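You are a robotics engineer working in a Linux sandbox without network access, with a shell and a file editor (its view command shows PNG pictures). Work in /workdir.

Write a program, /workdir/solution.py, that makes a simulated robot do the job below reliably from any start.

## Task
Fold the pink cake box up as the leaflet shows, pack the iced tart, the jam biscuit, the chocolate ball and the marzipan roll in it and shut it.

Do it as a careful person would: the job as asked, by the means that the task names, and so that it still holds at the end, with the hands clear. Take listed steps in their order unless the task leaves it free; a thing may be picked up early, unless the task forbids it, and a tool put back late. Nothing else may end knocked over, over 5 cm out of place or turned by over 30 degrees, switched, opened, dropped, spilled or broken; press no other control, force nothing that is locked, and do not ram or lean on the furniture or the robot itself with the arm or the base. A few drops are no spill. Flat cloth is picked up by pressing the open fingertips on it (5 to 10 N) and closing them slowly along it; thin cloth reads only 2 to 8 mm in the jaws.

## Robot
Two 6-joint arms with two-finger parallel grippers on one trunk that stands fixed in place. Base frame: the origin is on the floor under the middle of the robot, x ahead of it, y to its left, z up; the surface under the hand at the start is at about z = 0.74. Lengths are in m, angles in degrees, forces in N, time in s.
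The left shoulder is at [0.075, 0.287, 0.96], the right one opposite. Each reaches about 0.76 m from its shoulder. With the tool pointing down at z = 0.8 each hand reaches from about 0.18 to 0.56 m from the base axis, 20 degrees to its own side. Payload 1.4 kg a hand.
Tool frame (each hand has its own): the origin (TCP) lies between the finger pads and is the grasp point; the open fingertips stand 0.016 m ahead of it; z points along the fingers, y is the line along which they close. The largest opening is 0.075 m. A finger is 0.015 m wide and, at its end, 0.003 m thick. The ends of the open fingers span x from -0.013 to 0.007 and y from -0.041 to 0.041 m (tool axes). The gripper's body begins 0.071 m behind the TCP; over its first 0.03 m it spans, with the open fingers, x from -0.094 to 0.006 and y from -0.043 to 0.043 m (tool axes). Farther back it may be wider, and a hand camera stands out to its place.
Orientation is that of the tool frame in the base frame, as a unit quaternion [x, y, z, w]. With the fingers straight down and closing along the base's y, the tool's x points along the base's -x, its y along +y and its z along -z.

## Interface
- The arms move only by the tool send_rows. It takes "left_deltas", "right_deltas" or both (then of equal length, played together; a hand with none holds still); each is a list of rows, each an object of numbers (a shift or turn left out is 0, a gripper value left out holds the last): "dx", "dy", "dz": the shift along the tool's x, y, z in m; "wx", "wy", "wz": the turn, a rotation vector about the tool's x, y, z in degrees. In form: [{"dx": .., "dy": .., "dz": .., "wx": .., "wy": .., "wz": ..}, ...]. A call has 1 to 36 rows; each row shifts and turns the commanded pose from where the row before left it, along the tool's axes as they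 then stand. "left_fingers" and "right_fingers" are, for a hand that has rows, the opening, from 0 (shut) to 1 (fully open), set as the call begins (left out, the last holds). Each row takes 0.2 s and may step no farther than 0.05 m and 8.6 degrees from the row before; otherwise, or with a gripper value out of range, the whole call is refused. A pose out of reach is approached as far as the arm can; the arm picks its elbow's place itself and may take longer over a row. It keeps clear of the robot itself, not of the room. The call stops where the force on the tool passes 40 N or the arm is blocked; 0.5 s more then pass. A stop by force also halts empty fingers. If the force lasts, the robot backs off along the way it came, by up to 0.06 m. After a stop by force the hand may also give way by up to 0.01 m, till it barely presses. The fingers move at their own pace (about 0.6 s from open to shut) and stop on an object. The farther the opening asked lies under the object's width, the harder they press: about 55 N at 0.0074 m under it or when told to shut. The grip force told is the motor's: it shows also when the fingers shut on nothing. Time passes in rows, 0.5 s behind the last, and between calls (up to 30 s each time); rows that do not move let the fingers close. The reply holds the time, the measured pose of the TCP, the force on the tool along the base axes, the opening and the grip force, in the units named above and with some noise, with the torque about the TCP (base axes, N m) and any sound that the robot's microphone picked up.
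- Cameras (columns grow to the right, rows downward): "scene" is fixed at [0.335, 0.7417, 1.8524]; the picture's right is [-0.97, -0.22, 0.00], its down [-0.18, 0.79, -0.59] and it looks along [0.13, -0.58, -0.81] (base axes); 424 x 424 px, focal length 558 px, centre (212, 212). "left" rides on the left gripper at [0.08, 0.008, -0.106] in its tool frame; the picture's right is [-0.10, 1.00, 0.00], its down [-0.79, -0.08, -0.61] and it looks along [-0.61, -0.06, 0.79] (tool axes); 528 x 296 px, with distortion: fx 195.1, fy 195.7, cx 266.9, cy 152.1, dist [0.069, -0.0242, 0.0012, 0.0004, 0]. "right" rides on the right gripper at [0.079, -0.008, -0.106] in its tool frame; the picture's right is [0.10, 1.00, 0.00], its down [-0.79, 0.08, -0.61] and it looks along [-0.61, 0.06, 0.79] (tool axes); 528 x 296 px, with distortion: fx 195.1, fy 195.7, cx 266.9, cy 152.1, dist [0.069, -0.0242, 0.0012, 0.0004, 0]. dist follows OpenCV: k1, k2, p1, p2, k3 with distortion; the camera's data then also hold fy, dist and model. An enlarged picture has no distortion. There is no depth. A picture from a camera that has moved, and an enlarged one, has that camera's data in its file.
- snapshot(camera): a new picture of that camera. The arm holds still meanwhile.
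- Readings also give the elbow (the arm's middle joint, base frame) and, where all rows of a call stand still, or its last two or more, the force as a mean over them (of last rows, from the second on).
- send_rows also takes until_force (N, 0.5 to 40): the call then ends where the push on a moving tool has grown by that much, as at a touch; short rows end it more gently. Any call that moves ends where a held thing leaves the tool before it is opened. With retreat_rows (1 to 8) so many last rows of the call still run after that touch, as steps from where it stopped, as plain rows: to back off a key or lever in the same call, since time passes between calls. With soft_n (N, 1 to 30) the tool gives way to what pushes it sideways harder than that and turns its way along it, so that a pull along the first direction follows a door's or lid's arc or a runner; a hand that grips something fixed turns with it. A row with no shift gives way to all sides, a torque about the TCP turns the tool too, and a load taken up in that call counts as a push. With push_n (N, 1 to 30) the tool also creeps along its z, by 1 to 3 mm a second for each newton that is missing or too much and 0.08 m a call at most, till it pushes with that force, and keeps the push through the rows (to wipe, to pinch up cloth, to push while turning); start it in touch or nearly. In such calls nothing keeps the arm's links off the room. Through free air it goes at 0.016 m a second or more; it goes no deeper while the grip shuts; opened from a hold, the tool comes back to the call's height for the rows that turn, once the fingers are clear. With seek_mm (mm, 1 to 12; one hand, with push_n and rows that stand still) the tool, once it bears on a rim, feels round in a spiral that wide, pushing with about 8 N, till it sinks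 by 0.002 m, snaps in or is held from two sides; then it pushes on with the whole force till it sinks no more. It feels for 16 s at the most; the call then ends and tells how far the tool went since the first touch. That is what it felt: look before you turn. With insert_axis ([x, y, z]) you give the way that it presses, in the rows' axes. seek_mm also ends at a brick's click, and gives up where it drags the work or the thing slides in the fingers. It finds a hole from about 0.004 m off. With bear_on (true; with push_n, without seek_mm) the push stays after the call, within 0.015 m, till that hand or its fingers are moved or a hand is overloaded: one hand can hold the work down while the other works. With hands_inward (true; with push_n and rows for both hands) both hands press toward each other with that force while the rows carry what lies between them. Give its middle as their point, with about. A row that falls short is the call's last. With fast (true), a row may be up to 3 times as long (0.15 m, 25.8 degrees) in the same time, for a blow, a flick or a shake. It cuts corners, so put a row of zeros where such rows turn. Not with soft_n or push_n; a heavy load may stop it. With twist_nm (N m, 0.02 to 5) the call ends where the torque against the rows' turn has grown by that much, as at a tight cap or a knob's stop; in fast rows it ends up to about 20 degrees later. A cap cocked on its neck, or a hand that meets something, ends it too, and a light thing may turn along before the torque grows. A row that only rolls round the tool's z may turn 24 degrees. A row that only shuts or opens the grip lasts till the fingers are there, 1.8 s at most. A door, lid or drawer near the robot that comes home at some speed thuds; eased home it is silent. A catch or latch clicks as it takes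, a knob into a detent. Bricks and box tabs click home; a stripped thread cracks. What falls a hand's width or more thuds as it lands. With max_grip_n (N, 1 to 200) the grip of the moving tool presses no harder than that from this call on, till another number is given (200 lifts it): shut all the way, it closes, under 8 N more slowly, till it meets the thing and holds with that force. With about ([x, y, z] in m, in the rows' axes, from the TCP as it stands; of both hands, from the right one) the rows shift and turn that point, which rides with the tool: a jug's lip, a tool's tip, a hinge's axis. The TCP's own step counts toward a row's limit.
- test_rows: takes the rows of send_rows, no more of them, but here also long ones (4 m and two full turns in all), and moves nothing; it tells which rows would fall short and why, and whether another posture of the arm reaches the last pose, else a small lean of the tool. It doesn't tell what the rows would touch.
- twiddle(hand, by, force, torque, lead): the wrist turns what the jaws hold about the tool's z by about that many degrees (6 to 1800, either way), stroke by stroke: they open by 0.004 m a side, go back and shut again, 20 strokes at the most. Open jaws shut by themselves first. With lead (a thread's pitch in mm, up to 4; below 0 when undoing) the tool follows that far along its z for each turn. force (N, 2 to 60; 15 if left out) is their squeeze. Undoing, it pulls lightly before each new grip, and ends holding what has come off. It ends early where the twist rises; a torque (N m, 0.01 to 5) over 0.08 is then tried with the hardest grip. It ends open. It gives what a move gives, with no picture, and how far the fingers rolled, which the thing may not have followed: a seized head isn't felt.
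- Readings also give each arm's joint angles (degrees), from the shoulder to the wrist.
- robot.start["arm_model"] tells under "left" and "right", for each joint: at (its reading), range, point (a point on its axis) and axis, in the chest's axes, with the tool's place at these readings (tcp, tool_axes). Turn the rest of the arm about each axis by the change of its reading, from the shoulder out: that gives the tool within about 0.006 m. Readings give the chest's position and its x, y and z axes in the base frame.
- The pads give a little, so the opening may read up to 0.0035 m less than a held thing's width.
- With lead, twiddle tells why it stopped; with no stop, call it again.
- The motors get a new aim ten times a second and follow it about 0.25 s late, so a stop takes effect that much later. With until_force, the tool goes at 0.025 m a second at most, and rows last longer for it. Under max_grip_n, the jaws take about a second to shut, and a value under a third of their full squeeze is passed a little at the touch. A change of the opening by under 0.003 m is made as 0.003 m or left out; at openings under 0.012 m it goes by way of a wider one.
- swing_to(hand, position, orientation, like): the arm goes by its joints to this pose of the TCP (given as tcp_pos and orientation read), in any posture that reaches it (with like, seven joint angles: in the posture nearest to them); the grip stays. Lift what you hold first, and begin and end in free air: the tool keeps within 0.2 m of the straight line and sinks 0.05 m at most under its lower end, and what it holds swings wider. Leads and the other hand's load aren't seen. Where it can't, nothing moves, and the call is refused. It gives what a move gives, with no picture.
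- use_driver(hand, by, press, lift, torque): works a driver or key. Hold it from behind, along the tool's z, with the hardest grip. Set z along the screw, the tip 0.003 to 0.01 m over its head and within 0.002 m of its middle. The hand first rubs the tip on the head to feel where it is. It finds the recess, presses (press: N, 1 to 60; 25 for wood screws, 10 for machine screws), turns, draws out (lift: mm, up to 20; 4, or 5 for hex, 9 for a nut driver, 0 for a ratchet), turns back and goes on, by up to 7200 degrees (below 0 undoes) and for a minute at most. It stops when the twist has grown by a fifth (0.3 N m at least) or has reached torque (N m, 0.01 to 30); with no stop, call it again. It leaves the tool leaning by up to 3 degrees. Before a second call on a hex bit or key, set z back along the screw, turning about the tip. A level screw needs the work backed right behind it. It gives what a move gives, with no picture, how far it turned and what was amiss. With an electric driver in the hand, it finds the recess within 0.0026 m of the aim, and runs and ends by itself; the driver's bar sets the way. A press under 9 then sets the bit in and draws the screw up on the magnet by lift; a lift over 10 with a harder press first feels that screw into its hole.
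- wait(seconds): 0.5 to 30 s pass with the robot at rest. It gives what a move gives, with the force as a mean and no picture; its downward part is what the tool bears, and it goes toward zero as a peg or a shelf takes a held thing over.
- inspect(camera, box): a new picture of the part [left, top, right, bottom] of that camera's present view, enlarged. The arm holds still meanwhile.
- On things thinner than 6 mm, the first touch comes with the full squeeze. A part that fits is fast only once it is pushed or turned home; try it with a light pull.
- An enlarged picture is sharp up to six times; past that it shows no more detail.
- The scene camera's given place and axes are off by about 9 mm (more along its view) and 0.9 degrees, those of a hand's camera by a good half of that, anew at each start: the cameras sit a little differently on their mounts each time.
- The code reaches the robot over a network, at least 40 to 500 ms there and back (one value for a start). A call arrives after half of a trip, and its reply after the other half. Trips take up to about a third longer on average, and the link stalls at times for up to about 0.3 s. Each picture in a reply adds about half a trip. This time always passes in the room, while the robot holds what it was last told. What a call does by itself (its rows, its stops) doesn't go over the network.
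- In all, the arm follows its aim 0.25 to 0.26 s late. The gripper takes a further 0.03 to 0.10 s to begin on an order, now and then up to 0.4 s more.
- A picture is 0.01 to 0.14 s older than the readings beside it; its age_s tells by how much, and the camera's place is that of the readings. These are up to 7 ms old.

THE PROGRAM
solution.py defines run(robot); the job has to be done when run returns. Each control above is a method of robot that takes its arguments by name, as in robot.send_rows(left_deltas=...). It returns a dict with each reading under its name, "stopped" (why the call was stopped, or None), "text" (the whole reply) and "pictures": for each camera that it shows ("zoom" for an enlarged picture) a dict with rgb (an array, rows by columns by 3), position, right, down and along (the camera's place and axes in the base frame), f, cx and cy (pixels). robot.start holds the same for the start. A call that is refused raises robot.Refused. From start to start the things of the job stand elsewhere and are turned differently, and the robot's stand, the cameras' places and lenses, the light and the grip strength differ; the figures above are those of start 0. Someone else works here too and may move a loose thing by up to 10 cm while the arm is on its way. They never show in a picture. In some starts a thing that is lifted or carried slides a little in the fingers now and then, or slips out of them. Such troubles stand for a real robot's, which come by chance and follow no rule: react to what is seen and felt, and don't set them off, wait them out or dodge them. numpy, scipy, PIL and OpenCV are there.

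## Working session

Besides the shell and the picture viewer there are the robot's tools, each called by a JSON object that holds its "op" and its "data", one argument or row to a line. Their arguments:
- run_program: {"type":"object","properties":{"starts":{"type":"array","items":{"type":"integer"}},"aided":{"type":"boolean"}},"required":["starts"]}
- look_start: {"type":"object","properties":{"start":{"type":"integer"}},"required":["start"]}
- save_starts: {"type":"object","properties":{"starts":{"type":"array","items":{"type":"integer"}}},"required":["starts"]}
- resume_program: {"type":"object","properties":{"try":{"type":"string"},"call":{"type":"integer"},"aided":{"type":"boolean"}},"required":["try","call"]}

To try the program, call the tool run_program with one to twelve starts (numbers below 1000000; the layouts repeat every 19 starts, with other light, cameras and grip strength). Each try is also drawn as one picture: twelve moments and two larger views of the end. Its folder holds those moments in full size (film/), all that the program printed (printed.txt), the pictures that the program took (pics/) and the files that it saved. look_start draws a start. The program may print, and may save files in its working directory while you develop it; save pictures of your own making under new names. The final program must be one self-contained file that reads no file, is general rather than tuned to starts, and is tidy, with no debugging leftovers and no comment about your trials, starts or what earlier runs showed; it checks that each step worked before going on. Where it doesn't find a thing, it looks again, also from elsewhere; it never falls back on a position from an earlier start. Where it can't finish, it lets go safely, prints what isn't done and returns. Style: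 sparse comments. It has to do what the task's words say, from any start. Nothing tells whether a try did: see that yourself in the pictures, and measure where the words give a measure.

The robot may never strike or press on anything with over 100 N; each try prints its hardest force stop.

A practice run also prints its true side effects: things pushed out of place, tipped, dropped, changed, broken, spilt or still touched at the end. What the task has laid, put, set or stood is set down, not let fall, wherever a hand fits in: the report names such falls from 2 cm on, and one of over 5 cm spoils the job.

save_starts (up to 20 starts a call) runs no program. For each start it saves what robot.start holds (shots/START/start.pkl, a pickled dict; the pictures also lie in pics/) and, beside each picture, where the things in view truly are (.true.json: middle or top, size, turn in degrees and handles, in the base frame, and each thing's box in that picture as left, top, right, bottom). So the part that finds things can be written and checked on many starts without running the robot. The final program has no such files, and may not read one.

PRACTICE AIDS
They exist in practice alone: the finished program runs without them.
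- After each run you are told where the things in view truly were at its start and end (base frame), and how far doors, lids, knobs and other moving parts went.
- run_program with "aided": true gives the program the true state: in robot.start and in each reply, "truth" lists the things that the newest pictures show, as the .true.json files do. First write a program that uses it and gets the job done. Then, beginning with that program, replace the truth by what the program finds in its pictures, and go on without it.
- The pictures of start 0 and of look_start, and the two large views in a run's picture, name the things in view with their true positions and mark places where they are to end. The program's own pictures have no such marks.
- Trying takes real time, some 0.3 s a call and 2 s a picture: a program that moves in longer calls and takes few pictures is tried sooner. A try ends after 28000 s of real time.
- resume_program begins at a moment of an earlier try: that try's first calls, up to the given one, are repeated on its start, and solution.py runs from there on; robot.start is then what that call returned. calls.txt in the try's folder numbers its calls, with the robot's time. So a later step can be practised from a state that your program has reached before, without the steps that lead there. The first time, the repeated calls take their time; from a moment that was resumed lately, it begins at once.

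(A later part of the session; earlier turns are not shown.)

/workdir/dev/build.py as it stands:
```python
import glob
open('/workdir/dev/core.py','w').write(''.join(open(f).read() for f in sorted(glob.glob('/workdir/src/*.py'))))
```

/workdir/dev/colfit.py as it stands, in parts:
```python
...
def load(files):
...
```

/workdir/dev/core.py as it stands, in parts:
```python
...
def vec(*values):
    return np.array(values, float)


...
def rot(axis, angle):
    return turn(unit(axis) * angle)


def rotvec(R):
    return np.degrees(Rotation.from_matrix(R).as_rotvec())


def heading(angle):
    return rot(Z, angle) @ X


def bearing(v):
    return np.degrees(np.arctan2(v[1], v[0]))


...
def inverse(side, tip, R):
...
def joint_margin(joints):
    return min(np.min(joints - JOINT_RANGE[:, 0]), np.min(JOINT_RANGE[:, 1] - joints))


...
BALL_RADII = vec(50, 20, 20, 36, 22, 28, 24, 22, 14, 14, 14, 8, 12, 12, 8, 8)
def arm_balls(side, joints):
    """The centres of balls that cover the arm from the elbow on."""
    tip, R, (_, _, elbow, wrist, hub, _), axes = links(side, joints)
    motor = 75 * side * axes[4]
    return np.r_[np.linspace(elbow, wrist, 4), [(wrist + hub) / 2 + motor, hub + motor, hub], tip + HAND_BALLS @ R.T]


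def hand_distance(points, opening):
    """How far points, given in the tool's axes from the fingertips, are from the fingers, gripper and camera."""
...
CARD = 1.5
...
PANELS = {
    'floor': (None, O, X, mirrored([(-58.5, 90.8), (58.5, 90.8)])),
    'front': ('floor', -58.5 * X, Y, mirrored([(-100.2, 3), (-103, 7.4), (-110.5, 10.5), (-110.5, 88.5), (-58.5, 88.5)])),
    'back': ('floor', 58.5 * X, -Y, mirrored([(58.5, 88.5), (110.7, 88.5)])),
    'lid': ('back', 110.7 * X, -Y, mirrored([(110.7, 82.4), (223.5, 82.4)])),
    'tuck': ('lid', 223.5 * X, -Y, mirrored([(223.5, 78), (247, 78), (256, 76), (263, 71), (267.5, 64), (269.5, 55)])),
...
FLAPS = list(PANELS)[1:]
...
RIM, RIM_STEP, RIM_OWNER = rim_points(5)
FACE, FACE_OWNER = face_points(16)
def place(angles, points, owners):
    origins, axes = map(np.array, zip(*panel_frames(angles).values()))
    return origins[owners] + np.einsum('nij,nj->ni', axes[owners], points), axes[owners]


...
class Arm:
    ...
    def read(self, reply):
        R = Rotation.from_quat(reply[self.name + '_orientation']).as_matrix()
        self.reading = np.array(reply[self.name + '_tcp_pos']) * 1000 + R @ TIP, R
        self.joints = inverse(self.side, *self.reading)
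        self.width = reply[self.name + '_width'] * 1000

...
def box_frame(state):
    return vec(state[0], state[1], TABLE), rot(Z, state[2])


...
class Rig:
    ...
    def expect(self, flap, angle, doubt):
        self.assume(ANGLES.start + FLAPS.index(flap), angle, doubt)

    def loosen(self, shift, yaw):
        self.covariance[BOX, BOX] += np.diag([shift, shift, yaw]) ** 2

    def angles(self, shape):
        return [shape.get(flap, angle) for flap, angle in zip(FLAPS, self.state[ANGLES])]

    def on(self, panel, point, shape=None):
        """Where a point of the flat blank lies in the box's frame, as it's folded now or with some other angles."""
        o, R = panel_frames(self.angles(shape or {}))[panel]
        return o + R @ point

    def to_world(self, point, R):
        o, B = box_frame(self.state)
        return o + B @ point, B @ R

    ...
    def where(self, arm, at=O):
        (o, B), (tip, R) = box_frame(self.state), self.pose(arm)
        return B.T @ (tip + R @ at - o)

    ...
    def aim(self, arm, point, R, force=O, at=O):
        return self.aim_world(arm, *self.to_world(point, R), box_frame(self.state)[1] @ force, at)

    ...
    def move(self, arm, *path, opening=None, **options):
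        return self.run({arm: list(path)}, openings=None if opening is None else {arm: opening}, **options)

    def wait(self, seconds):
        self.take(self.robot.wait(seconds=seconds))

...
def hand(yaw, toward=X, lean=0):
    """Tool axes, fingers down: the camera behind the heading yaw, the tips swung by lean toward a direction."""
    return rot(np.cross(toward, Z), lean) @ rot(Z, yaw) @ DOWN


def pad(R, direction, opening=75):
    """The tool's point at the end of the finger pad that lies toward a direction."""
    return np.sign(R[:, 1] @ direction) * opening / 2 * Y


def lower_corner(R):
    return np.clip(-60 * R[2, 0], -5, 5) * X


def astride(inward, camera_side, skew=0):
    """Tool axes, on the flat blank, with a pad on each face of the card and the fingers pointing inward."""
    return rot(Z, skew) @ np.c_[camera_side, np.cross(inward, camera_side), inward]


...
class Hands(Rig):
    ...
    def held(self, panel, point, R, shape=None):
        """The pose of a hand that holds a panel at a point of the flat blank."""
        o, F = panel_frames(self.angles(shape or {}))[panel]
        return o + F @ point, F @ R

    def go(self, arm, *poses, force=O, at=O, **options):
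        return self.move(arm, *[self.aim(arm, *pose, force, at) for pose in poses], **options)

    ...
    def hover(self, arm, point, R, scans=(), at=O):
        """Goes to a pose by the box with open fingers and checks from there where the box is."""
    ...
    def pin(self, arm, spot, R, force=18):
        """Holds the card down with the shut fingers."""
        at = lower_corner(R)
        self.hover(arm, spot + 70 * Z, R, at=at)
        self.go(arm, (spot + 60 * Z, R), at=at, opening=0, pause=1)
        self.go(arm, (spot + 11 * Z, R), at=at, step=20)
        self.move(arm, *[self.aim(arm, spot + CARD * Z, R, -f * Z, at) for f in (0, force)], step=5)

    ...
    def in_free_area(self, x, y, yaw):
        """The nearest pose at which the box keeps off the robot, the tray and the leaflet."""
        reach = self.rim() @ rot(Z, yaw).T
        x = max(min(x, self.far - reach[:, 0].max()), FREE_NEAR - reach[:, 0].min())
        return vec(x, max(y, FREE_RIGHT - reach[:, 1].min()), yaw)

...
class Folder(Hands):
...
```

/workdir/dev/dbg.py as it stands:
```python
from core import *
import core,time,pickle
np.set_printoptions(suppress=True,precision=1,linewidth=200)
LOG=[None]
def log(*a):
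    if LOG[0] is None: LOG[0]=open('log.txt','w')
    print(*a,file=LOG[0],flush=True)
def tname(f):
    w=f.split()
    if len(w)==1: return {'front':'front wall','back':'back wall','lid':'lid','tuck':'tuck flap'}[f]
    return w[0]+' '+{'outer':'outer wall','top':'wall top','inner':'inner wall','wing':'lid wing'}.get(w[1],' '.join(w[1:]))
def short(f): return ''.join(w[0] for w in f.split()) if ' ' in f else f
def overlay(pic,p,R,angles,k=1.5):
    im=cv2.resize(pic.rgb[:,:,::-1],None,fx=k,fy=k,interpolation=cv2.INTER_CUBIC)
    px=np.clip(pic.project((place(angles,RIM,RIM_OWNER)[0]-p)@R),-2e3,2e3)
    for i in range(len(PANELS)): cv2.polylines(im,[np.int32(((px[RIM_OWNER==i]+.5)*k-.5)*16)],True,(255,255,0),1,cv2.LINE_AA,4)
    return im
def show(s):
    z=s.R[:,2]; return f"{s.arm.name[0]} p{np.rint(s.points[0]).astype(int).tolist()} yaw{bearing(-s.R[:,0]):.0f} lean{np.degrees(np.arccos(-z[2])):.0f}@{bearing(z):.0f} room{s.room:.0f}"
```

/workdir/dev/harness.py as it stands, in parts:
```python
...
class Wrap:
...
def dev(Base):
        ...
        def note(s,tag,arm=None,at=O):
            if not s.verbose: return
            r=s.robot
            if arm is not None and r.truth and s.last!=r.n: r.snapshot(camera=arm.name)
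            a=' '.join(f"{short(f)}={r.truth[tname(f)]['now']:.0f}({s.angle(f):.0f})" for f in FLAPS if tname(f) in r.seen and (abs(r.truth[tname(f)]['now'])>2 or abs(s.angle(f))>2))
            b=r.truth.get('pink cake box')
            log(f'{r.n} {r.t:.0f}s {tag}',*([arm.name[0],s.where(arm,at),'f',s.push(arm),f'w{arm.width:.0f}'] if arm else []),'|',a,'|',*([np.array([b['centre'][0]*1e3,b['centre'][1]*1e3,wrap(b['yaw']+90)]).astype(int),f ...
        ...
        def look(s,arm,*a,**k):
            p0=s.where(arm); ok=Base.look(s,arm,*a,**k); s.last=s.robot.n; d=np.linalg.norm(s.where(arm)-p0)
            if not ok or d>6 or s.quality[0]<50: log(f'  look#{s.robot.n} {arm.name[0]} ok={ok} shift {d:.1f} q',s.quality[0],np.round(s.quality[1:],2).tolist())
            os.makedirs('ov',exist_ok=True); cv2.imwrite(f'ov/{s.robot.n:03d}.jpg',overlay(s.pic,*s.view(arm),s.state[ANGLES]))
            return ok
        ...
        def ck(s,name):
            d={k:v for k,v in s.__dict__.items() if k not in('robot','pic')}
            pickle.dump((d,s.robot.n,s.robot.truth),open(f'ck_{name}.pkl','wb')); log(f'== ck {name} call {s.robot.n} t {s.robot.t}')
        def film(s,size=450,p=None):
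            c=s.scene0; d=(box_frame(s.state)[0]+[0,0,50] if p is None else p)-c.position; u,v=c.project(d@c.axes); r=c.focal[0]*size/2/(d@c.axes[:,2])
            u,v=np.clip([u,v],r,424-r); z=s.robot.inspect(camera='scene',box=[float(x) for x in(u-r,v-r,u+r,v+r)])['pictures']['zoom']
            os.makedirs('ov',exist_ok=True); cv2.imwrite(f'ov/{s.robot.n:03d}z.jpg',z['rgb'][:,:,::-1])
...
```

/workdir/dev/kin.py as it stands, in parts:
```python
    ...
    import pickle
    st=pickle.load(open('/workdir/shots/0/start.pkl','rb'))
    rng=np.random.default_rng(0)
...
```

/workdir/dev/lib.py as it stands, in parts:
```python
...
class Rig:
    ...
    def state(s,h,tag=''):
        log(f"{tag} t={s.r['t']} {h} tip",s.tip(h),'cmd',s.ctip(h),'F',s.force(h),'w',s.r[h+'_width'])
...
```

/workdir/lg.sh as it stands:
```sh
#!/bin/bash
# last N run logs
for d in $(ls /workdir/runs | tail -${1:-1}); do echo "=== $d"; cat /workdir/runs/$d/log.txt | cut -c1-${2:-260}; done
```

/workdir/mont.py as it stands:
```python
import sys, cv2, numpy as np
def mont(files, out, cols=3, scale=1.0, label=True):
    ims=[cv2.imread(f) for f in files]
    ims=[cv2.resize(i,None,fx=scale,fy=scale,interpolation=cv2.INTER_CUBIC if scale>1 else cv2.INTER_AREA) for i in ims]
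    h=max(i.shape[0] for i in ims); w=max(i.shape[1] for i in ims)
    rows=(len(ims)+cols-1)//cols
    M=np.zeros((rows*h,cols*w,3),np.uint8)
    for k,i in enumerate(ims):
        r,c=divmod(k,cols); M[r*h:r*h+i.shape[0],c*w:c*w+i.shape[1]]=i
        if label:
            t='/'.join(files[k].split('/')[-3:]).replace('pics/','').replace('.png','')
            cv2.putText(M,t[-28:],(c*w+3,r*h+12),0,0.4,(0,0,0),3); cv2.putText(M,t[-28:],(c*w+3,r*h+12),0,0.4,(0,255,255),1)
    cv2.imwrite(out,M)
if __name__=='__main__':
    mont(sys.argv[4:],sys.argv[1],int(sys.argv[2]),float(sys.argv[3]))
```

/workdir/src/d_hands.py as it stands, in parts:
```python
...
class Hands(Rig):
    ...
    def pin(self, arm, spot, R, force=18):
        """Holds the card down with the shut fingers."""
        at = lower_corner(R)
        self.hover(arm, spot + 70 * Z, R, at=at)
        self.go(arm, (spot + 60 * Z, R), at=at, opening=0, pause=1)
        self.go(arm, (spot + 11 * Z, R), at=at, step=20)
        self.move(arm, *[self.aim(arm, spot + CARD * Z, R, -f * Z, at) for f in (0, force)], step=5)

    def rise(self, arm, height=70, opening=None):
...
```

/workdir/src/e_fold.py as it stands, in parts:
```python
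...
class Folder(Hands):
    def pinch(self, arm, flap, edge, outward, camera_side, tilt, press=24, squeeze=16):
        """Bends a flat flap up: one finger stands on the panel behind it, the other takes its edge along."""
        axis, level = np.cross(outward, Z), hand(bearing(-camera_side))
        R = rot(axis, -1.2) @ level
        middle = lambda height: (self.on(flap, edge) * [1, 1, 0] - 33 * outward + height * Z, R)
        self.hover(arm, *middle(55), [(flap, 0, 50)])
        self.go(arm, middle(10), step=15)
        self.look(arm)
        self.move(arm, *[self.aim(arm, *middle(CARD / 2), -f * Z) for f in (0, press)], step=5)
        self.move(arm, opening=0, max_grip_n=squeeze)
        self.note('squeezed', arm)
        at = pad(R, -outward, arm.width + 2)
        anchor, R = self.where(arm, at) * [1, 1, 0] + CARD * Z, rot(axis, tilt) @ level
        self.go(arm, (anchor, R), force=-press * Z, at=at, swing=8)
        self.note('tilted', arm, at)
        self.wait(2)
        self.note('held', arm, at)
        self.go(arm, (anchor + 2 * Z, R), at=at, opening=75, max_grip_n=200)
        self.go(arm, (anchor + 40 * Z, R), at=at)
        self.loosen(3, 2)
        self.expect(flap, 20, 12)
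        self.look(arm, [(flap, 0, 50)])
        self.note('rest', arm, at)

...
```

```bash
cd /workdir && cat > dev/design.py <<'E'
from dbg import *
import json
from itertools import product
from scipy.spatial.distance import cdist
class Fake:
    start=pickle.load(open('/workdir/shots/0/start.pkl','rb'))
def rig(x=375,y=235,yaw=30,**k):
    g=Job(Fake()) if 'Job' in globals() else Folder(Fake()); g.state[:3]=x,y,yaw; g.far=640
    for f in FLAPS:
        if short(f) in k: g.expect(f,k[short(f)],1)
    return g
def cloud(g,shapes=({},),without=()):
    P=np.r_[RIM,FACE]; Ow=np.r_[RIM_OWNER,FACE_OWNER]
    keep=~np.isin(Ow,[list(PANELS).index(n) for n in without])
    p=np.vstack([place(g.angles(s),P[keep],Ow[keep])[0] for s in shapes]); return p[p[:,2]>4]
BODY=np.array([[x,y,-63] for x in(7,-94) for y in(-43,43)],float)
def card(pts,tip,R,w):
    "clearance of the hand to card points and of its body to the table"
    low=min((tip+BODY@R.T)[:,2].min(),(tip+R@[80,0,-130])[2]-30)
    return min(np.min(hand_distance((pts-tip)@R,w),initial=99),low)
def arm_room(g,arm,poses):
    "(joint margin deg, body margin mm, balls)"
    jm,bm,B=99,99,[]
    for tip,R in poses:
        q=inverse(arm.side,*g.to_world(tip,R)); jm=min(jm,joint_margin(q),150-q[2]); b=arm_balls(arm.side,q); B.append(b)
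        bm=min(bm,np.min(b[3:,0]-BALL_RADII[3:]-np.where(b[3:,2]-BALL_RADII[3:]<905,168,125)))
    return jm,bm,np.array(B)
def gap(A,B):
    return (cdist(A.reshape(-1,3),B.reshape(-1,3))-np.add.outer(np.tile(BALL_RADII,len(A)),np.tile(BALL_RADII,len(B)))).min()
def pins(spots,pts,need=4):
    out=[]
    for sp in spots:
        for yaw,(lean,to) in product(range(-180,180,30),[(0,0),*product((10,20,30,40),range(-180,180,30))]):
            R=hand(yaw,heading(to),lean); tip=sp-R@lower_corner(R); c=card(pts,tip+1.5*Z,R,0)
            if c>=need: out.append((sp,yaw,to,lean,c,[(tip,R),(tip+70*Z,R)]))
    return out
def best_pins(g,arm,cands,balls,n=3):
    res=[]
    for sp,yaw,to,lean,c,poses in cands:
        q=inverse(arm.side,*g.to_world(*poses[0]))
        if joint_margin(q)<4: continue
        jm,bm,B=arm_room(g,arm,poses)
        if jm<4 or bm<5: continue
        d=gap(B[:1],balls)
        res.append((min(3*jm,bm,3*c,d-10,40)-lean/5,sp[:2].tolist(),yaw,to,lean,f'c{c:.0f} j{jm:.0f} b{bm:.0f} gap{d:.0f}'))
    return sorted(res,key=lambda r:-r[0])[:n]
E
cat > dev/d2.py <<'E'
from design import *
g=rig(front=86)
P=vec(178,103,0)
shp=lambda b:{'back':b,'lid':-0.6*b,'left wing':60}
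pts=cloud(g,[shp(b) for b in(0,60,100,145)])
C=pins([vec(u,v,0) for u in(-15,-5) for v in(-20,-50)],pts); print(len(C))
for pose in [(400,170,80),(400,170,60),(390,200,45),(380,220,30),(400,130,90)]:
  g.state[:3]=pose
  print(pose,g.in_free_area(*pose))
  for cam,skew in ((X,-25),(X,-15)):
    A=astride(-Y,cam,skew)
    poses=[g.held('left wing',P,A,shp(b)) for b in(0,40,80,120,145)]
    poses+=[(poses[0][0]-50*poses[0][1][:,2],poses[0][1])]
    jm,bm,B=arm_room(g,g.left,poses)
    lv=hand(bearing(-cam)); pj=arm_room(g,g.left,[(vec(180,92,0),lv),(vec(180,85,20),rot(X,30)@lv)])
    print(' ',skew,np.round(poses[0][1][:,2],2),f'j{jm:.0f} b{bm:.0f} pinch j{pj[0]:.0f} b{pj[1]:.0f}',[round(card(cloud(g,[shp(b)],['left wing']),*p,0)) for b,p in zip((0,40,80,120,145),poses)],best_pins(g,g.right,C,B,2))
E
cd dev && time python3 d2.py
```

```text
64
(400, 170, 80) [400. 170.  80.]
  -25 [-0.4 -0.5 -0.8] j-27 b19 pinch j14 b92 [44, 14, 14, 14, 14] [(np.float64(10.017429503755178), [-5.0, -50.0], 0, 0, 40, 'c6 j27 b99 gap47'), (np.float64(6.094343823527325), [-15.0, -50.0], 0, -30, 30, 'c4 j20 b99 gap25')]
  -15 [-0.3 -0.5 -0.8] j-13 b7 pinch j14 b92 [48, 16, 16, 16, 16] [(np.float64(10.017429503755178), [-5.0, -50.0], 0, 0, 40, 'c6 j27 b99 gap47'), (np.float64(6.094343823527325), [-15.0, -50.0], 0, -30, 30, 'c4 j20 b99 gap25')]
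(400, 170, 60) [400.  176.2  60. ]
  -25 [-0.4 -0.5 -0.8] j-45 b13 pinch j-8 b99 [44, 14, 14, 14, 14] [(np.float64(21.61838552272861), [-15.0, -50.0], 0, 0, 30, 'c9 j26 b99 gap45'), (np.float64(10.017429503755178), [-5.0, -50.0], 0, 0, 40, 'c6 j43 b99 gap47')]
  -15 [-0.3 -0.5 -0.8] j-35 b-3 pinch j-8 b99 [48, 16, 16, 16, 16] [(np.float64(21.61838552272861), [-15.0, -50.0], 0, 0, 30, 'c9 j26 b99 gap46'), (np.float64(10.017429503755178), [-5.0, -50.0], 0, 0, 40, 'c6 j43 b99 gap47')]
(390, 200, 45) [390.  208.7  45. ]
  -25 [-0.4 -0.5 -0.8] j-61 b-3 pinch j-27 b99 [44, 14, 14, 14, 14] [(np.float64(21.61838552272861), [-15.0, -50.0], 0, 0, 30, 'c9 j25 b99 gap45'), (np.float64(10.017429503755178), [-5.0, -50.0], 0, 0, 40, 'c6 j42 b99 gap47')]
  -15 [-0.3 -0.5 -0.8] j-54 b-24 pinch j-27 b99 [48, 16, 16, 16, 16] [(np.float64(21.61838552272861), [-15.0, -50.0], 0, 0, 30, 'c9 j25 b99 gap46'), (np.float64(10.017429503755178), [-5.0, -50.0], 0, 0, 40, 'c6 j42 b99 gap47')]
(380, 220, 30) [376.3 229.1  30. ]
  -25 [-0.4 -0.5 -0.8] j-61 b17 pinch j-42 b99 [44, 14, 14, 14, 14] [(np.float64(21.61838552272861), [-15.0, -50.0], 0, 0, 30, 'c9 j21 b92 gap45'), (np.float64(10.017429503755178), [-5.0, -50.0], 0, 0, 40, 'c6 j38 b91 gap47')]
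  -15 [-0.3 -0.5 -0.8] j-61 b-12 pinch j-42 b99 [48, 16, 16, 16, 16] [(np.float64(21.61838552272861), [-15.0, -50.0], 0, 0, 30, 'c9 j21 b92 gap46'), (np.float64(10.017429503755178), [-5.0, -50.0], 0, 0, 40, 'c6 j38 b91 gap47')]
(400, 130, 90) [400. 130.  90.]
  -25 [-0.4 -0.5 -0.8] j-18 b1 pinch j10 b72 [44, 14, 14, 14, 14] [(np.float64(21.61838552272861), [-15.0, -50.0], 0, 0, 30, 'c9 j12 b99 gap45'), (np.float64(11.26228554066639), [-5.0, -20.0], -90, -60, 20, 'c7 j15 b99 gap25')]
  -15 [-0.3 -0.5 -0.8] j-21 b-4 pinch j10 b72 [48, 16, 16, 16, 16] [(np.float64(21.61838552272861), [-15.0, -50.0], 0, 0, 30, 'c9 j12 b99 gap46'), (np.float64(10.017429503755178), [-5.0, -50.0], 0, 0, 40, 'c6 j29 b99 gap47')]
real	0m1.036s
user	0m1.095s
sys	0m0.045s
```

```bash
cd /workdir/dev && cat > d2.py <<'E'
from design import *
g=rig(front=86)
P=vec(178,103,0)
for k,al in ((0.6,60),(0.7,60)):
 shp=lambda b:{'back':b,'lid':-k*b,'left wing':al}
 pts=cloud(g,[shp(b) for b in(0,60,100,145)])
 C=pins([vec(u,v,0) for u in(-15,-5) for v in(-20,-50)],pts)
 for pose in [(400,170,80),(400,180,60),(390,210,45),(380,230,30)]:
  g.state[:3]=pose
  print(k,pose)
  for cam,skew in ((-X,-20),(-X,-10)):
    A=astride(-Y,cam,skew)
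    poses=[g.held('left wing',P,A,shp(b)) for b in(0,40,80,120,145)]
    poses+=[(poses[0][0]-50*poses[0][1][:,2],poses[0][1])]
    jm,bm,B=arm_room(g,g.left,poses)
    lv=hand(bearing(-cam)); pj=arm_room(g,g.left,[(vec(180,92,0),lv),(vec(180,85,20),rot(X,30)@lv)])
    print(' ',skew,f'j{jm:.0f} b{bm:.0f} pinch j{pj[0]:.0f}',np.rint(inverse(1,*g.to_world(*poses[4]))),[round(card(cloud(g,[shp(b)],['left wing']),*p,0)) for b,p in zip((0,40,80,120,145),poses)],[r[1:] for r in best_pins(g,g.right,C,B,1)])
E
python3 d2.py
```

```text
0.6 (400, 170, 80)
  -20 j-2 b34 pinch j19 [ 36.  -7. 148.  24. 132.  90.] [21, 18, 18, 18, 18] [([-5.0, -50.0], 0, 0, 40, 'c6 j27 b99 gap47')]
  -10 j-7 b36 pinch j19 [ 44.   0. 146.  28. 143. 102.] [37, 19, 19, 19, 19] [([-5.0, -50.0], 0, 0, 40, 'c6 j27 b99 gap47')]
0.6 (400, 180, 60)
  -20 j-9 b23 pinch j8 [ 17. -16. 159.  -1. 113.  49.] [21, 18, 18, 18, 18] [([-15.0, -50.0], 0, 0, 30, 'c9 j22 b99 gap46')]
  -10 j-15 b14 pinch j8 [ 25. -15. 165. -12. 126.  52.] [37, 19, 19, 19, 19] [([-15.0, -50.0], 0, 0, 30, 'c9 j22 b99 gap46')]
0.6 (390, 210, 45)
  -20 j-10 b20 pinch j3 [ -4. -15. 160.  -8.  89.  21.] [21, 18, 18, 18, 18] [([-15.0, -50.0], 0, 0, 30, 'c9 j20 b99 gap46')]
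  -10 j-19 b8 pinch j3 [ -0. -18. 169. -25.  95.  23.] [37, 19, 19, 19, 19] [([-15.0, -50.0], 0, 0, 30, 'c9 j20 b99 gap46')]
0.6 (380, 230, 30)
  -20 j-18 b30 pinch j-18 [-17.  -7. 152.  -5.  70.  -0.] [21, 18, 18, 18, 18] [([-15.0, -50.0], 0, 0, 30, 'c9 j15 b92 gap46')]
  -10 j-13 b25 pinch j-18 [-18.  -9. 163. -24.  70.   3.] [37, 19, 19, 19, 19] [([-15.0, -50.0], 0, 0, 30, 'c9 j15 b92 gap46')]
0.7 (400, 170, 80)
  -20 j-5 b39 pinch j19 [ 21. -14. 155.  14. 113.  79.] [21, 18, 18, 18, 18] [([-5.0, -20.0], 0, 0, 40, 'c6 j36 b99 gap29')]
  -10 j-7 b36 pinch j19 [ 30. -11. 155.  14. 127.  88.] [37, 19, 19, 19, 19] [([-5.0, -20.0], 0, 0, 40, 'c6 j36 b99 gap28')]
0.7 (400, 180, 60)
  -20 j-3 b38 pinch j8 [  1. -11. 153.   3.  93.  44.] [21, 18, 18, 18, 18] [([-15.0, -50.0], 0, 0, 30, 'c9 j22 b99 gap49')]
  -10 j-10 b35 pinch j8 [  8. -14. 160.  -7. 104.  49.] [37, 19, 19, 19, 19] [([-15.0, -50.0], 0, 0, 30, 'c9 j22 b99 gap49')]
0.7 (390, 210, 45)
  -20 j4 b42 pinch j3 [-13.  -3. 146.   5.  76.  19.] [21, 18, 18, 18, 18] [([-15.0, -50.0], 0, 0, 30, 'c9 j20 b99 gap49')]
  -10 j-7 b35 pinch j3 [-11.  -9. 157. -10.  82.  23.] [37, 19, 19, 19, 19] [([-15.0, -50.0], 0, 0, 30, 'c9 j20 b99 gap49')]
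0.7 (380, 230, 30)
  -20 j-18 b57 pinch j-18 [-20.   7. 135.  13.  66.  -1.] [21, 18, 18, 18, 18] [([-15.0, -50.0], 0, 0, 30, 'c9 j15 b92 gap49')]
  -10 j3 b47 pinch j-18 [-20.   1. 147.  -4.  66.   3.] [37, 19, 19, 19, 19] [([-15.0, -50.0], 0, 0, 30, 'c9 j15 b92 gap49')]
```

```bash
cd /workdir && python3 - <<'E'
s=open('src/e_fold.py').read()
a=s.index("        self.move(arm, opening=0, max_grip_n=squeeze)")
s=s[:a]+'''        self.move(arm, opening=54, max_grip_n=squeeze)
        at = pad(R, -outward, arm.width + 2)
        anchor, R = self.where(arm, at) * [1, 1, 0] + CARD * Z, rot(axis, tilt) @ level
        self.go(arm, (anchor, R), force=-press * Z, at=at, swing=8)
        self.note('tilted', arm, at)
        self.go(arm, (anchor + 2 * Z, R), at=at, opening=75, max_grip_n=200)
        self.go(arm, (anchor + 40 * Z, rot(axis, tilt / 2) @ level), at=at)
        self.loosen(4, 2)
        self.expect(flap, 20, 12)
        self.look(arm, [(flap, 0, 70)])
        self.note('rest', arm, at)

    def scoop(self, arm, flap, edge, A, opening=44):
        """Slides a finger under a flap that stands off the table and grips it; returns the point held."""
        angle = np.clip(self.angle(flap) + 25, 50, 90)
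        R = self.held(flap, edge, A, {flap: angle})[1]
        axis = PANELS[flap][2]
        outward = np.cross(Z, axis)
        at = pad(R, np.cross(axis, -self.on(flap, edge + outward, {flap: angle}) + self.on(flap, edge, {flap: angle})), opening)
        at = at + lower_corner(R)
        self.hover(arm, self.on(flap, edge) + 15 * outward + 35 * Z, R, at=at)
        overlap = min(22, (self.on(flap, edge)[2] - 2) / -R[2, 2])
        under = self.on(flap, edge) + overlap * R[:, 2]
        press = 2.5 * (under[2] < 4)
        self.go(arm, (under + 16 * outward + 10 * Z, R), at=at, opening=opening, step=15)
        self.move(arm, self.aim(arm, under + 16 * outward, R, -press * Z, at),
                  self.aim(arm, under - 3 * outward, R, -press * (Z + outward), at), step=5)
        self.note('under', arm, at)
        point = edge + overlap * A[:, 2]
        self.go(arm, self.held(flap, point, A, {flap: angle}), opening=0, step=12, pause=1)
        self.expect(flap, angle, 5)
        self.loosen(4, 2)
        self.note(f'gripped {overlap:.0f} {arm.width:.2f}', arm)
        return point
'''
open('src/e_fold.py','w').write(s)
E
python3 dev/build.py && cat > solution.py <<'E'
import sys; sys.path.insert(0,'/workdir/dev')
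from harness import *
@guard
def run(robot):
    g=dev(Folder)(robot,'/workdir/runs/026_start0/ck_front.pkl'); L,R=g.left,g.right
    for k in range(3):
        g.pinch(L,'left wing',vec(180,125.5,0),Y,-X,30)
        if g.angle('left wing')>12: break
    g.pin(R,vec(-10,-50,0),hand(0,X,33),20); g.note('pin',R)
    g.ck('pin')
    A=astride(-Y,-X,-20)
    P=g.scoop(L,'left wing',vec(182,125.5,0),A)
    shp=lambda b:{'back':b,'lid':-0.6*b,'left wing':60}
    H=lambda b:g.held('left wing',P,A,shp(b))
    for b0,b1 in ((0,30),(30,60),(60,90),(90,120),(120,145)):
        g.move(L,*[g.aim(L,*H(b),rot(Y,-b)@Z*(3+b/25)) for b in np.linspace(b0,b1,4)],step=8); log('  want',H(b1)[0],'dR',rotvec(box_frame(g.state)[1].T@g.pose(L)[1]@H(b1)[1].T)); g.note(f'b{b1}',L)
        if b1 in(60,145): g.film()
    g.wait(8); g.note('held',L)
    g.go(L,*[g.held('left wing',P,A,{'back':87+58*s,'lid':-45-42*s,'left wing':40+20*s}) for s in(0.75,0.5,0.25,0)],step=10); g.note('back',L)
    tip,Rr=g.held('left wing',P,A,{'back':87,'lid':-45,'left wing':40})
    g.move(L,opening=40); g.go(L,(tip-40*Rr[:,2],Rr)); g.move(L,opening=75)
    g.expect('back',87,8); g.expect('lid',-45,12); g.expect('left wing',28,10); g.loosen(5,3); g.look(L); g.note('done',L); g.ck('back'); g.film()
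E
```

```text
(no output)
```

{"op": "resume_program", "data": {
  "try": "026_start0",
  "call": 66,
  "aided": true
}}

```text
start 0: the program ran to its end; ended at 178 s after 45 calls; force stops 0; side effects: none; picture: runs/027_start0/film.png
truly, at the start (base frame, m): pink cake box middle [0.407, 0.15, 0.741], turned -84.0 degrees; iced tart middle [0.486, -0.153, 0.756], turned -41.0 degrees; pink cake box inside top [0.411, 0.15, 0.742], turned -84.0 degrees; jam biscuit middle [0.558, -0.216, 0.756], turned -41.0 degrees; chocolate ball middle [0.407, -0.244, 0.759], turned -41.0 degrees; marzipan roll middle [0.48, -0.307, 0.756], turned -35.0 degrees; cake sheet middle [0.483, -0.23, 0.744], turned -41.0 degrees; pink cake box front wall middle [0.323, 0.141, 0.741], turned to 0.0 degrees (shut 90.0, open 0.0); pink cake box right front ear middle [0.337, 0.028, 0.741], turned to -0.0 degrees (shut 90.0, open 0.0); pink cake box left front ear middle [0.312, 0.254, 0.741], turned to -0.0 degrees (shut 90.0, open 0.0); pink cake box right inner wall middle [0.426, -0.022, 0.741], turned to 0.0 degrees (shut 90.0, open 0.0); pink cake box right outer wall middle [0.42, 0.034, 0.741], turned to -0.0 degrees (shut 90.0, open 0.0); pink cake box right wall top middle [0.423, 0.005, 0.741], turned to 0.0 degrees (shut 90.0, open 0.0); pink cake box left outer wall middle [0.394, 0.266, 0.741], turned to -0.0 degrees (shut 90.0, open 0.0); pink cake box left wall top middle [0.391, 0.294, 0.741], turned to 0.0 degrees (shut 90.0, open 0.0); pink cake box back wall middle [0.491, 0.159, 0.741], turned to -0.0 degrees (shut 90.0, open 0.0)
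truly, at the end (base frame, m): pink cake box middle [0.385, 0.127, 0.757], turned -10.0 degrees; iced tart middle [0.486, -0.153, 0.756], turned -41.0 degrees; pink cake box inside top [0.385, 0.131, 0.757], turned -10.0 degrees; jam biscuit middle [0.558, -0.216, 0.756], turned -41.0 degrees; chocolate ball middle [0.407, -0.244, 0.759], turned -41.0 degrees; marzipan roll middle [0.48, -0.307, 0.756], turned -35.0 degrees; pink cake box right outer wall middle [0.5, 0.106, 0.757], turned to 0.3 degrees (shut 90.0, open 0.0); pink cake box right back ear middle [0.511, 0.186, 0.742], turned to 0.8 degrees (shut 90.0, open 0.0); pink cake box back wall middle [0.399, 0.208, 0.741], turned to 16.6 degrees (shut 90.0, open 0.0); pink cake box right wall top middle [0.528, 0.101, 0.757], turned to 1.1 degrees (shut 90.0, open 0.0); pink cake box right front ear middle [0.488, 0.055, 0.797], turned to -0.6 degrees (shut 90.0, open 0.0); pink cake box front wall middle [0.375, 0.076, 0.798], turned to 84.8 degrees (shut 90.0, open 0.0); pink cake box right inner wall middle [0.555, 0.097, 0.758], turned to 1.2 degrees (shut 90.0, open 0.0); pink cake box left lid wing middle [0.317, 0.307, 0.761], turned to 32.5 degrees (shut 90.0, open 0.0); pink cake box right lid wing middle [0.514, 0.273, 0.751], turned to 0.3 degrees (shut 90.0, open 0.0); pink cake box lid middle [0.414, 0.289, 0.751], turned to 8.2 degrees (shut 90.0, open 0.0)
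truly, parts that move: pink cake box front wall turns from 90 (shut) to 0 (open) degrees: 0 at the start, 0 to 144 on the way, 84.8 at the end; pink cake box right front ear turns from 90 (shut) to 0 (open) degrees: -0 at the start, -6.9 to -0 on the way, -0.6 at the end; pink cake box left front ear turns from 90 (shut) to 0 (open) degrees: -0 at the start, -6.9 to -0 on the way, -1.2 at the end; pink cake box right inner wall turns from 90 (shut) to 0 (open) degrees: 0 at the start, -0.1 to 1.4 on the way, 1.2 at the end; pink cake box right outer wall turns from 90 (shut) to 0 (open) degrees: -0 at the start, -0 to 1.9 on the way, 0.3 at the end; pink cake box right wall top turns from 90 (shut) to 0 (open) degrees: 0 at the start, -0.1 to 2.7 on the way, 1.1 at the end; pink cake box left outer wall turns from 90 (shut) to 0 (open) degrees: -0 at the start, -0 to 1.3 on the way, 0.1 at the end; pink cake box left wall top turns from 90 (shut) to 0 (open) degrees: 0 at the start, 0 to 0.1 on the way, -0 at the end
```

```bash
cd /workdir && ./lg.sh 1
```

```text
=== 027_start0
74 121s tilted l [181.3  61.   -2.6] f [  0.8   2.2 -21.4] w55 | lw=42(12) | [407 175  80]  [399 170  80]
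77 124s rest l [180.2  62.8  40.4] f [0.1 0.1 0.8] w75 | lw=18(24) | [407 174  80]  [397 170  80]
  look#79 r ok=True shift 10.6 q 197 [0.01, 0.02]
  # 82 ['stopped in row 33 (right hand): the arm was blocked (hand on something outside); the commanded pose is now the measured one']
83 139s pin r [ -4.5 -53.6   3.6] f [0. 0. 0.] w0 | front=86(84) lw=18(21) | [407 175  80]  [401 177  81]
== ck pin call 83 t 138.9
88 146s under l [183.  105.4   1.9] f [-2.  -3.2 -3.4] w44 | front=86(84) lw=21(21) | [408 176  79]  [401 178  81]
90 148s gripped 20 1.00 l [178.4  93.3  20.4] f [0.2 3.2 1.3] w1 | front=85(84) lid=-3(0) lw=48(50) | [408 177  78]  [401 178  81]
  want [162.4  94.5  60.7] dR [-1.4 -0.5  0.1]
92 150s b30 l [165.7  91.6  62.4] f [-2.7  0.6  2.4] w1 | front=85(84) back=10(0) lid=-5(0) lw=57(50) | [407 175  80] tilt6 [401 178  81]
  want [134.9  94.5  91.3] dR [ 0.1 -1.4  1.6]
94 154s b60 l [143.7  95.4  91.3] f [-6.4 -1.4  0.8] w1 | front=85(84) back=20(0) lid=-5(0) lw=59(50) | [405 171  82] tilt8 [401 178  81]
  want [ 98.3  94.5 107.8] dR [-0.1 -0.4  2.7]
97 156s b90 l [105.8  95.5 105.7] f [-7.9  2.1  3.5] w1 | front=85(84) back=45(0) lid=-11(0) lw=55(50) rt=3(0) | [408 157  86] tilt5 [401 178  81]
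  want [ 59.9  94.5 107.8] dR [-0.7  5.1 -0.8]
99 158s b120 l [ 42.6  93.5 105. ] f [-3.   2.5  0.5] w1 | front=85(84) back=36(0) lid=6(0) lw=53(50) rt=2(0) | [395  90  84] tilt5 [401 178  81]
  want [32.1 94.5 96.4] dR [-0.5  3.9  1. ]
101 161s b145 l [22.8 96.1 89. ] f [-4.3  3.7 -0.3] w1 | back=30(0) lid=23(0) lw=59(50) | [394  80  82]  [401 178  81]
104 170s held l [22.4 96.  89.1] f [-4.2  3.5 -0.6] w1 | back=30(0) lid=24(0) lw=59(50) | [394  80  83]  [401 178  81]
106 173s back l [ 92.5 107.  101.1] f [1.  1.  2.2] w1 | front=85(84) back=27(0) lid=11(0) lw=37(50) | [384 126  80] tilt6 [401 178  81]
  look#110 l ok=False shift 0.6 q 0 [0.72, 3.34]
110 177s done l [ 92.3 130.2 132.8] f [-0.4  3.3  3.3] w75 | front=85(84) back=17(87) lid=8(-45) lw=32(28) | [384 126  80] tilt13 [401 178  81]
== ck back call 110 t 176.6
```

```bash
cd /workdir/dev && grep -n "^82\|^ *82" ../runs/027_start0/calls.txt | cut -c1-300; grep -h "blocked" ../runs/*/log.txt | cut -c1-150 | sort | uniq -c | head; cat > d3.py <<'E'
from design import *
g=rig(401,177,81)
for arm,R,sp in((g.right,hand(0,X,33),vec(-10,-50,0)),(g.right,hand(-30,heading(-30),28),vec(-10,-50,0)),(g.right,hand(-30,heading(-30),20),vec(-10,-50,0))):
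  a=g.aim(arm,sp,R)
  for f in(10,15,20):
    b=g.aim(arm,sp,R,-f*Z); print(f,b[0]-a[0],np.linalg.norm(b[0]-a[0]).round(),np.linalg.norm(rotvec(b[1]@a[1].T)).round(1),inverse(arm.side,*b)-inverse(arm.side,*a))
E
python3 d3.py
```

```text
82:82 138.9 s send_rows
      1   # 82 ['stopped in row 33 (right hand): the arm was blocked (hand on something outside); the commanded pose is now the measured one']
      1   stop: stopped in row 11 (right hand): the arm was blocked; the commanded pos
10 [-32.4 -42.1 -59.1] 79.0 11.6 [0.  4.2 2.4 4.9 1.8 0. ]
15 [-50.2 -65.  -84.5] 118.0 17.4 [-0.   6.2  3.6  7.4  2.7  0. ]
20 [ -69.   -88.9 -107. ] 155.0 23.2 [0.  8.3 4.7 9.9 3.6 0. ]
10 [-33.5 -39.6 -57.5] 77.0 11.2 [-0.   4.2  2.4  4.7  0.1 -0. ]
15 [-51.6 -61.2 -82.4] 115.0 16.8 [ 0.   6.3  3.5  7.   0.1 -0. ]
20 [ -70.6  -83.6 -104.5] 151.0 22.4 [-0.   8.3  4.7  9.4  0.1  0. ]
10 [-25.1 -29.7 -49.7] 63.0 8.8 [0.  4.  2.1 2.7 0.  0. ]
15 [-38.7 -45.8 -72.3] 94.0 13.2 [0.  6.  3.2 4.  0.  0. ]
20 [-53.  -62.7 -93.2] 124.0 17.6 [ 0.   8.   4.3  5.3  0.1 -0. ]
```

```bash
cd /workdir && python3 - <<'E'
s=open('src/d_hands.py').read()
s=s.replace('''        self.move(arm, *[self.aim(arm, spot + CARD * Z, R, -f * Z, at) for f in (0, force)], step=5)
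''','''        touch, pressed = (self.aim(arm, spot + CARD * Z, R, -f * Z, at)[0] for f in (0, force))
        force *= min(1, 132 / np.linalg.norm(pressed - touch))
        self.go(arm, (spot + CARD * Z, R), at=at, step=5)
        self.move(arm, *[self.aim(arm, spot + CARD * Z, R, -f * force * Z, at) for f in (0.33, 0.67, 1)], step=12)
''')
open('src/d_hands.py','w').write(s)
s=open('solution.py').read()
s=s.replace("026_start0/ck_front","026_start0/ck_front").replace("hand(0,X,33),20","hand(0,X,30),20").replace("vec(-10,-50,0)","vec(-10,-40,0)")
open('solution.py','w').write(s)
E
python3 dev/build.py
```

```text
(no output)
```

{"op": "resume_program", "data": {
  "try": "026_start0",
  "call": 66,
  "aided": true
}}

```text
start 0: the program ran to its end; ended at 199 s after 68 calls; force stops 2, the hardest at 40 N; side effects: cakebox is still touched; picture: runs/028_start0/film.png
truly, at the start (base frame, m): pink cake box middle [0.407, 0.15, 0.741], turned -84.0 degrees; iced tart middle [0.486, -0.153, 0.756], turned -41.0 degrees; pink cake box inside top [0.411, 0.15, 0.742], turned -84.0 degrees; jam biscuit middle [0.558, -0.216, 0.756], turned -41.0 degrees; chocolate ball middle [0.407, -0.244, 0.759], turned -41.0 degrees; marzipan roll middle [0.48, -0.307, 0.756], turned -35.0 degrees; cake sheet middle [0.483, -0.23, 0.744], turned -41.0 degrees; pink cake box front wall middle [0.323, 0.141, 0.741], turned to 0.0 degrees (shut 90.0, open 0.0); pink cake box right front ear middle [0.337, 0.028, 0.741], turned to -0.0 degrees (shut 90.0, open 0.0); pink cake box left front ear middle [0.312, 0.254, 0.741], turned to -0.0 degrees (shut 90.0, open 0.0); pink cake box right inner wall middle [0.426, -0.022, 0.741], turned to 0.0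 degrees (shut 90.0, open 0.0); pink cake box right outer wall middle [0.42, 0.034, 0.741], turned to -0.0 degrees (shut 90.0, open 0.0); pink cake box right wall top middle [0.423, 0.005, 0.741], turned to 0.0 degrees (shut 90.0, open 0.0); pink cake box left outer wall middle [0.394, 0.266, 0.741], turned to -0.0 degrees (shut 90.0, open 0.0); pink cake box left wall top middle [0.391, 0.294, 0.741], turned to 0.0 degrees (shut 90.0, open 0.0); pink cake box back wall middle [0.491, 0.159, 0.741], turned to -0.0 degrees (shut 90.0, open 0.0)
truly, at the end (base frame, m): pink cake box middle [0.408, 0.17, 0.741], turned -9.0 degrees; iced tart middle [0.486, -0.153, 0.756], turned -41.0 degrees; pink cake box inside top [0.408, 0.174, 0.742], turned -9.0 degrees; jam biscuit middle [0.558, -0.216, 0.756], turned -41.0 degrees; chocolate ball middle [0.407, -0.244, 0.759], turned -41.0 degrees; marzipan roll middle [0.48, -0.307, 0.756], turned -35.0 degrees; pink cake box front wall middle [0.398, 0.11, 0.767], turned to 85.3 degrees (shut 90.0, open 0.0); pink cake box left lid wing middle [0.328, 0.297, 0.833], turned to 33.1 degrees (shut 90.0, open 0.0); pink cake box right outer wall middle [0.523, 0.151, 0.741], turned to 0.1 degrees (shut 90.0, open 0.0); pink cake box back wall middle [0.418, 0.232, 0.767], turned to 79.5 degrees (shut 90.0, open 0.0); pink cake box right front ear middle [0.51, 0.091, 0.765], turned to -1.1 degrees (shut 90.0, open 0.0); pink cake box right wall top middle [0.551, 0.146, 0.741], turned to -0.1 degrees (shut 90.0, open 0.0); pink cake box right back ear middle [0.531, 0.219, 0.764], turned to -13.1 degrees (shut 90.0, open 0.0); pink cake box left back ear middle [0.307, 0.256, 0.764], turned to -13.1 degrees (shut 90.0, open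 0.0); pink cake box right inner wall middle [0.578, 0.142, 0.741], turned to -0.1 degrees (shut 90.0, open 0.0); pink cake box lid middle [0.426, 0.285, 0.823], turned to -47.4 degrees (shut 90.0, open 0.0)
truly, parts that move: pink cake box front wall turns from 90 (shut) to 0 (open) degrees: 0 at the start, 0 to 85.7 on the way, 85.3 at the end; pink cake box right front ear turns from 90 (shut) to 0 (open) degrees: -0 at the start, -1.2 to -0 on the way, -1.1 at the end; pink cake box left front ear turns from 90 (shut) to 0 (open) degrees: -0 at the start, -1.2 to -0 on the way, -1.2 at the end; pink cake box right inner wall turns from 90 (shut) to 0 (open) degrees: 0 at the start, -0.1 to 0 on the way, -0.1 at the end; pink cake box right outer wall turns from 90 (shut) to 0 (open) degrees: -0 at the start, -0 to 0.7 on the way, 0.1 at the end; pink cake box right wall top turns from 90 (shut) to 0 (open) degrees: 0 at the start, -0.1 to 0 on the way, -0.1 at the end; pink cake box left outer wall turns from 90 (shut) to 0 (open) degrees: -0 at the start, -0 to 0.4 on the way, 0 at the end; pink cake box left wall top turns from 90 (shut) to 0 (open) degrees: 0 at the start, 0 to 0 on the way, -0 at the end
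```

```bash
cd /workdir && ./lg.sh 1
```

```text
=== 028_start0
  # 72 ['stopped in row 1 (left hand): the force on the tool passed its limit at 40 N (the readings are from after the stop); the commanded pose is now the measured one']
74 117s tilted l [181.4  57.7  -1.2] f [  0.4   2.4 -22.6] w66 | lw=1(13) | [409 174  80]  [399 170  80]
77 120s rest l [182.   59.1  36.8] f [-0.6 -0.5  1.8] w75 | lw=1(7) | [409 174  80]  [400 170  80]
  # 83 ['stopped in row 1 (left hand): the force on the tool passed its limit at 40 N (the readings are from after the stop); the commanded pose is now the measured one']
85 129s tilted l [184.6  56.5  -1.5] f [  0.5   2.4 -21.7] w71 | lw=1(7) | [409 172  80]  [400 169  80]
88 132s rest l [185.   56.9  35.2] f [-0.5 -0.5  2.7] w74 | lw=1(4) | [409 172  80]  [401 168  80]
96 146s tilted l [186.2  53.5  -3.6] f [  0.9   2.6 -21.8] w61 | lw=47(12) | [409 172  80]  [401 167  80]
99 148s rest l [186.9  59.4  36. ] f [-0.5 -0.5  2.8] w75 | lw=21(29) | [409 172  79]  [400 168  79]
  look#101 r ok=True shift 8.8 q 189 [0.0, 0.02]
106 160s pin r [-11.9 -41.2  -2.6] f [  1.6  -0.3 -18.8] w0 | front=85(84) lw=21(29) | [409 171  79]  [404 175  81]
== ck pin call 106 t 160.0
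111 168s under l [182.7 107.8   1.3] f [-2.4 -4.4 -2.9] w44 | front=85(84) lw=24(26) | [409 172  79]  [404 175  81]
113 169s gripped 22 1.00 l [178.5  92.5  17.3] f [0.2 2.8 2.3] w1 | front=85(84) back=4(0) lid=-5(0) lw=52(54) | [409 172  79]  [404 175  81]
  want [162.1  93.6  59.1] dR [-0.8 -1.1  0.2]
115 172s b30 l [166.6  89.   55.6] f [-1.4  4.4  8.9] w1 | front=85(84) back=29(0) lid=-18(0) lw=59(54) | [409 172  79]  [404 175  81]
  want [135.   93.6  89.6] dR [-0.  -0.8  1.2]
117 175s b60 l [138.4  92.2  84.8] f [-4.7  5.8 11.6] w1 | front=85(84) back=55(0) lid=-31(0) lw=60(54) | [408 170  81]  [404 175  81]
  want [ 98.7  93.6 106.1] dR [-0.2  0.3  1.3]
120 177s b90 l [ 98.   92.7 102.8] f [-7.1  4.8  7.2] w1 | front=85(84) back=89(0) lid=-54(0) lw=60(54) | [407 169  81]  [404 175  81]
  want [ 60.6  93.6 106.3] dR [-0.7  1.6  0.7]
122 180s b120 l [54.6 92.3 99.3] f [-7.6  7.4  6.9] w1 | front=85(84) back=128(0) lid=-82(0) lw=59(54) | [407 169  81]  [404 175  81]
  want [33.1 93.6 95.1] dR [-0.7  0.4  0.5]
124 182s b145 l [30.6 92.7 92. ] f [-5.7  2.2 -4.8] w1 | front=85(84) back=148(0) lid=-90(0) lbe=-21(-0) lw=59(54) rbe=-21(-0) | [407 169  81]  [404 175  81]
127 191s held l [29.8 92.8 90.4] f [-6.   3.2 -3.2] w1 | front=85(84) back=150(0) lid=-92(0) lbe=-28(-0) lw=59(54) rbe=-28(-0) | [407 169  81]  [404 175  81]
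129 194s back l [103.8  97.4 105. ] f [-1.8 14.  13.8] w1 | front=85(84) back=83(0) lid=-41(0) lbe=-13(-0) lw=40(54) rbe=-13(-0) | [408 170  81]  [404 175  81]
133 198s done l [ 92.  126.8 127.2] f [-1.2  7.2  7.6] w75 | front=85(84) back=80(81) lid=-47(-50) lbe=-13(-0) lw=33(38) rbe=-13(-0) | [408 170  81]  [400 177  80]
== ck back call 133 t 198.2
```

```bash
cd /workdir && ls runs/028_start0/ov runs/028_start0/film | tr '\n' ' ' && python3 mont.py tmp/a.png 3 0.6 runs/028_start0/ov/*z.jpg
```

```text
runs/028_start0/film: 00_105s.png 01_114s.png 02_121s.png 03_129s.png 04_139s.png 05_147s.png 06_147s.png 07_156s.png 08_165s.png 09_175s.png 10_191s.png 11_199s.png  runs/028_start0/ov: 068.jpg 070.jpg 077.jpg 079.jpg 081.jpg 088.jpg 090.jpg 092.jpg 099.jpg 101.jpg 108.jpg 118z.jpg 125z.jpg 133.jpg 134z.jpg 
```

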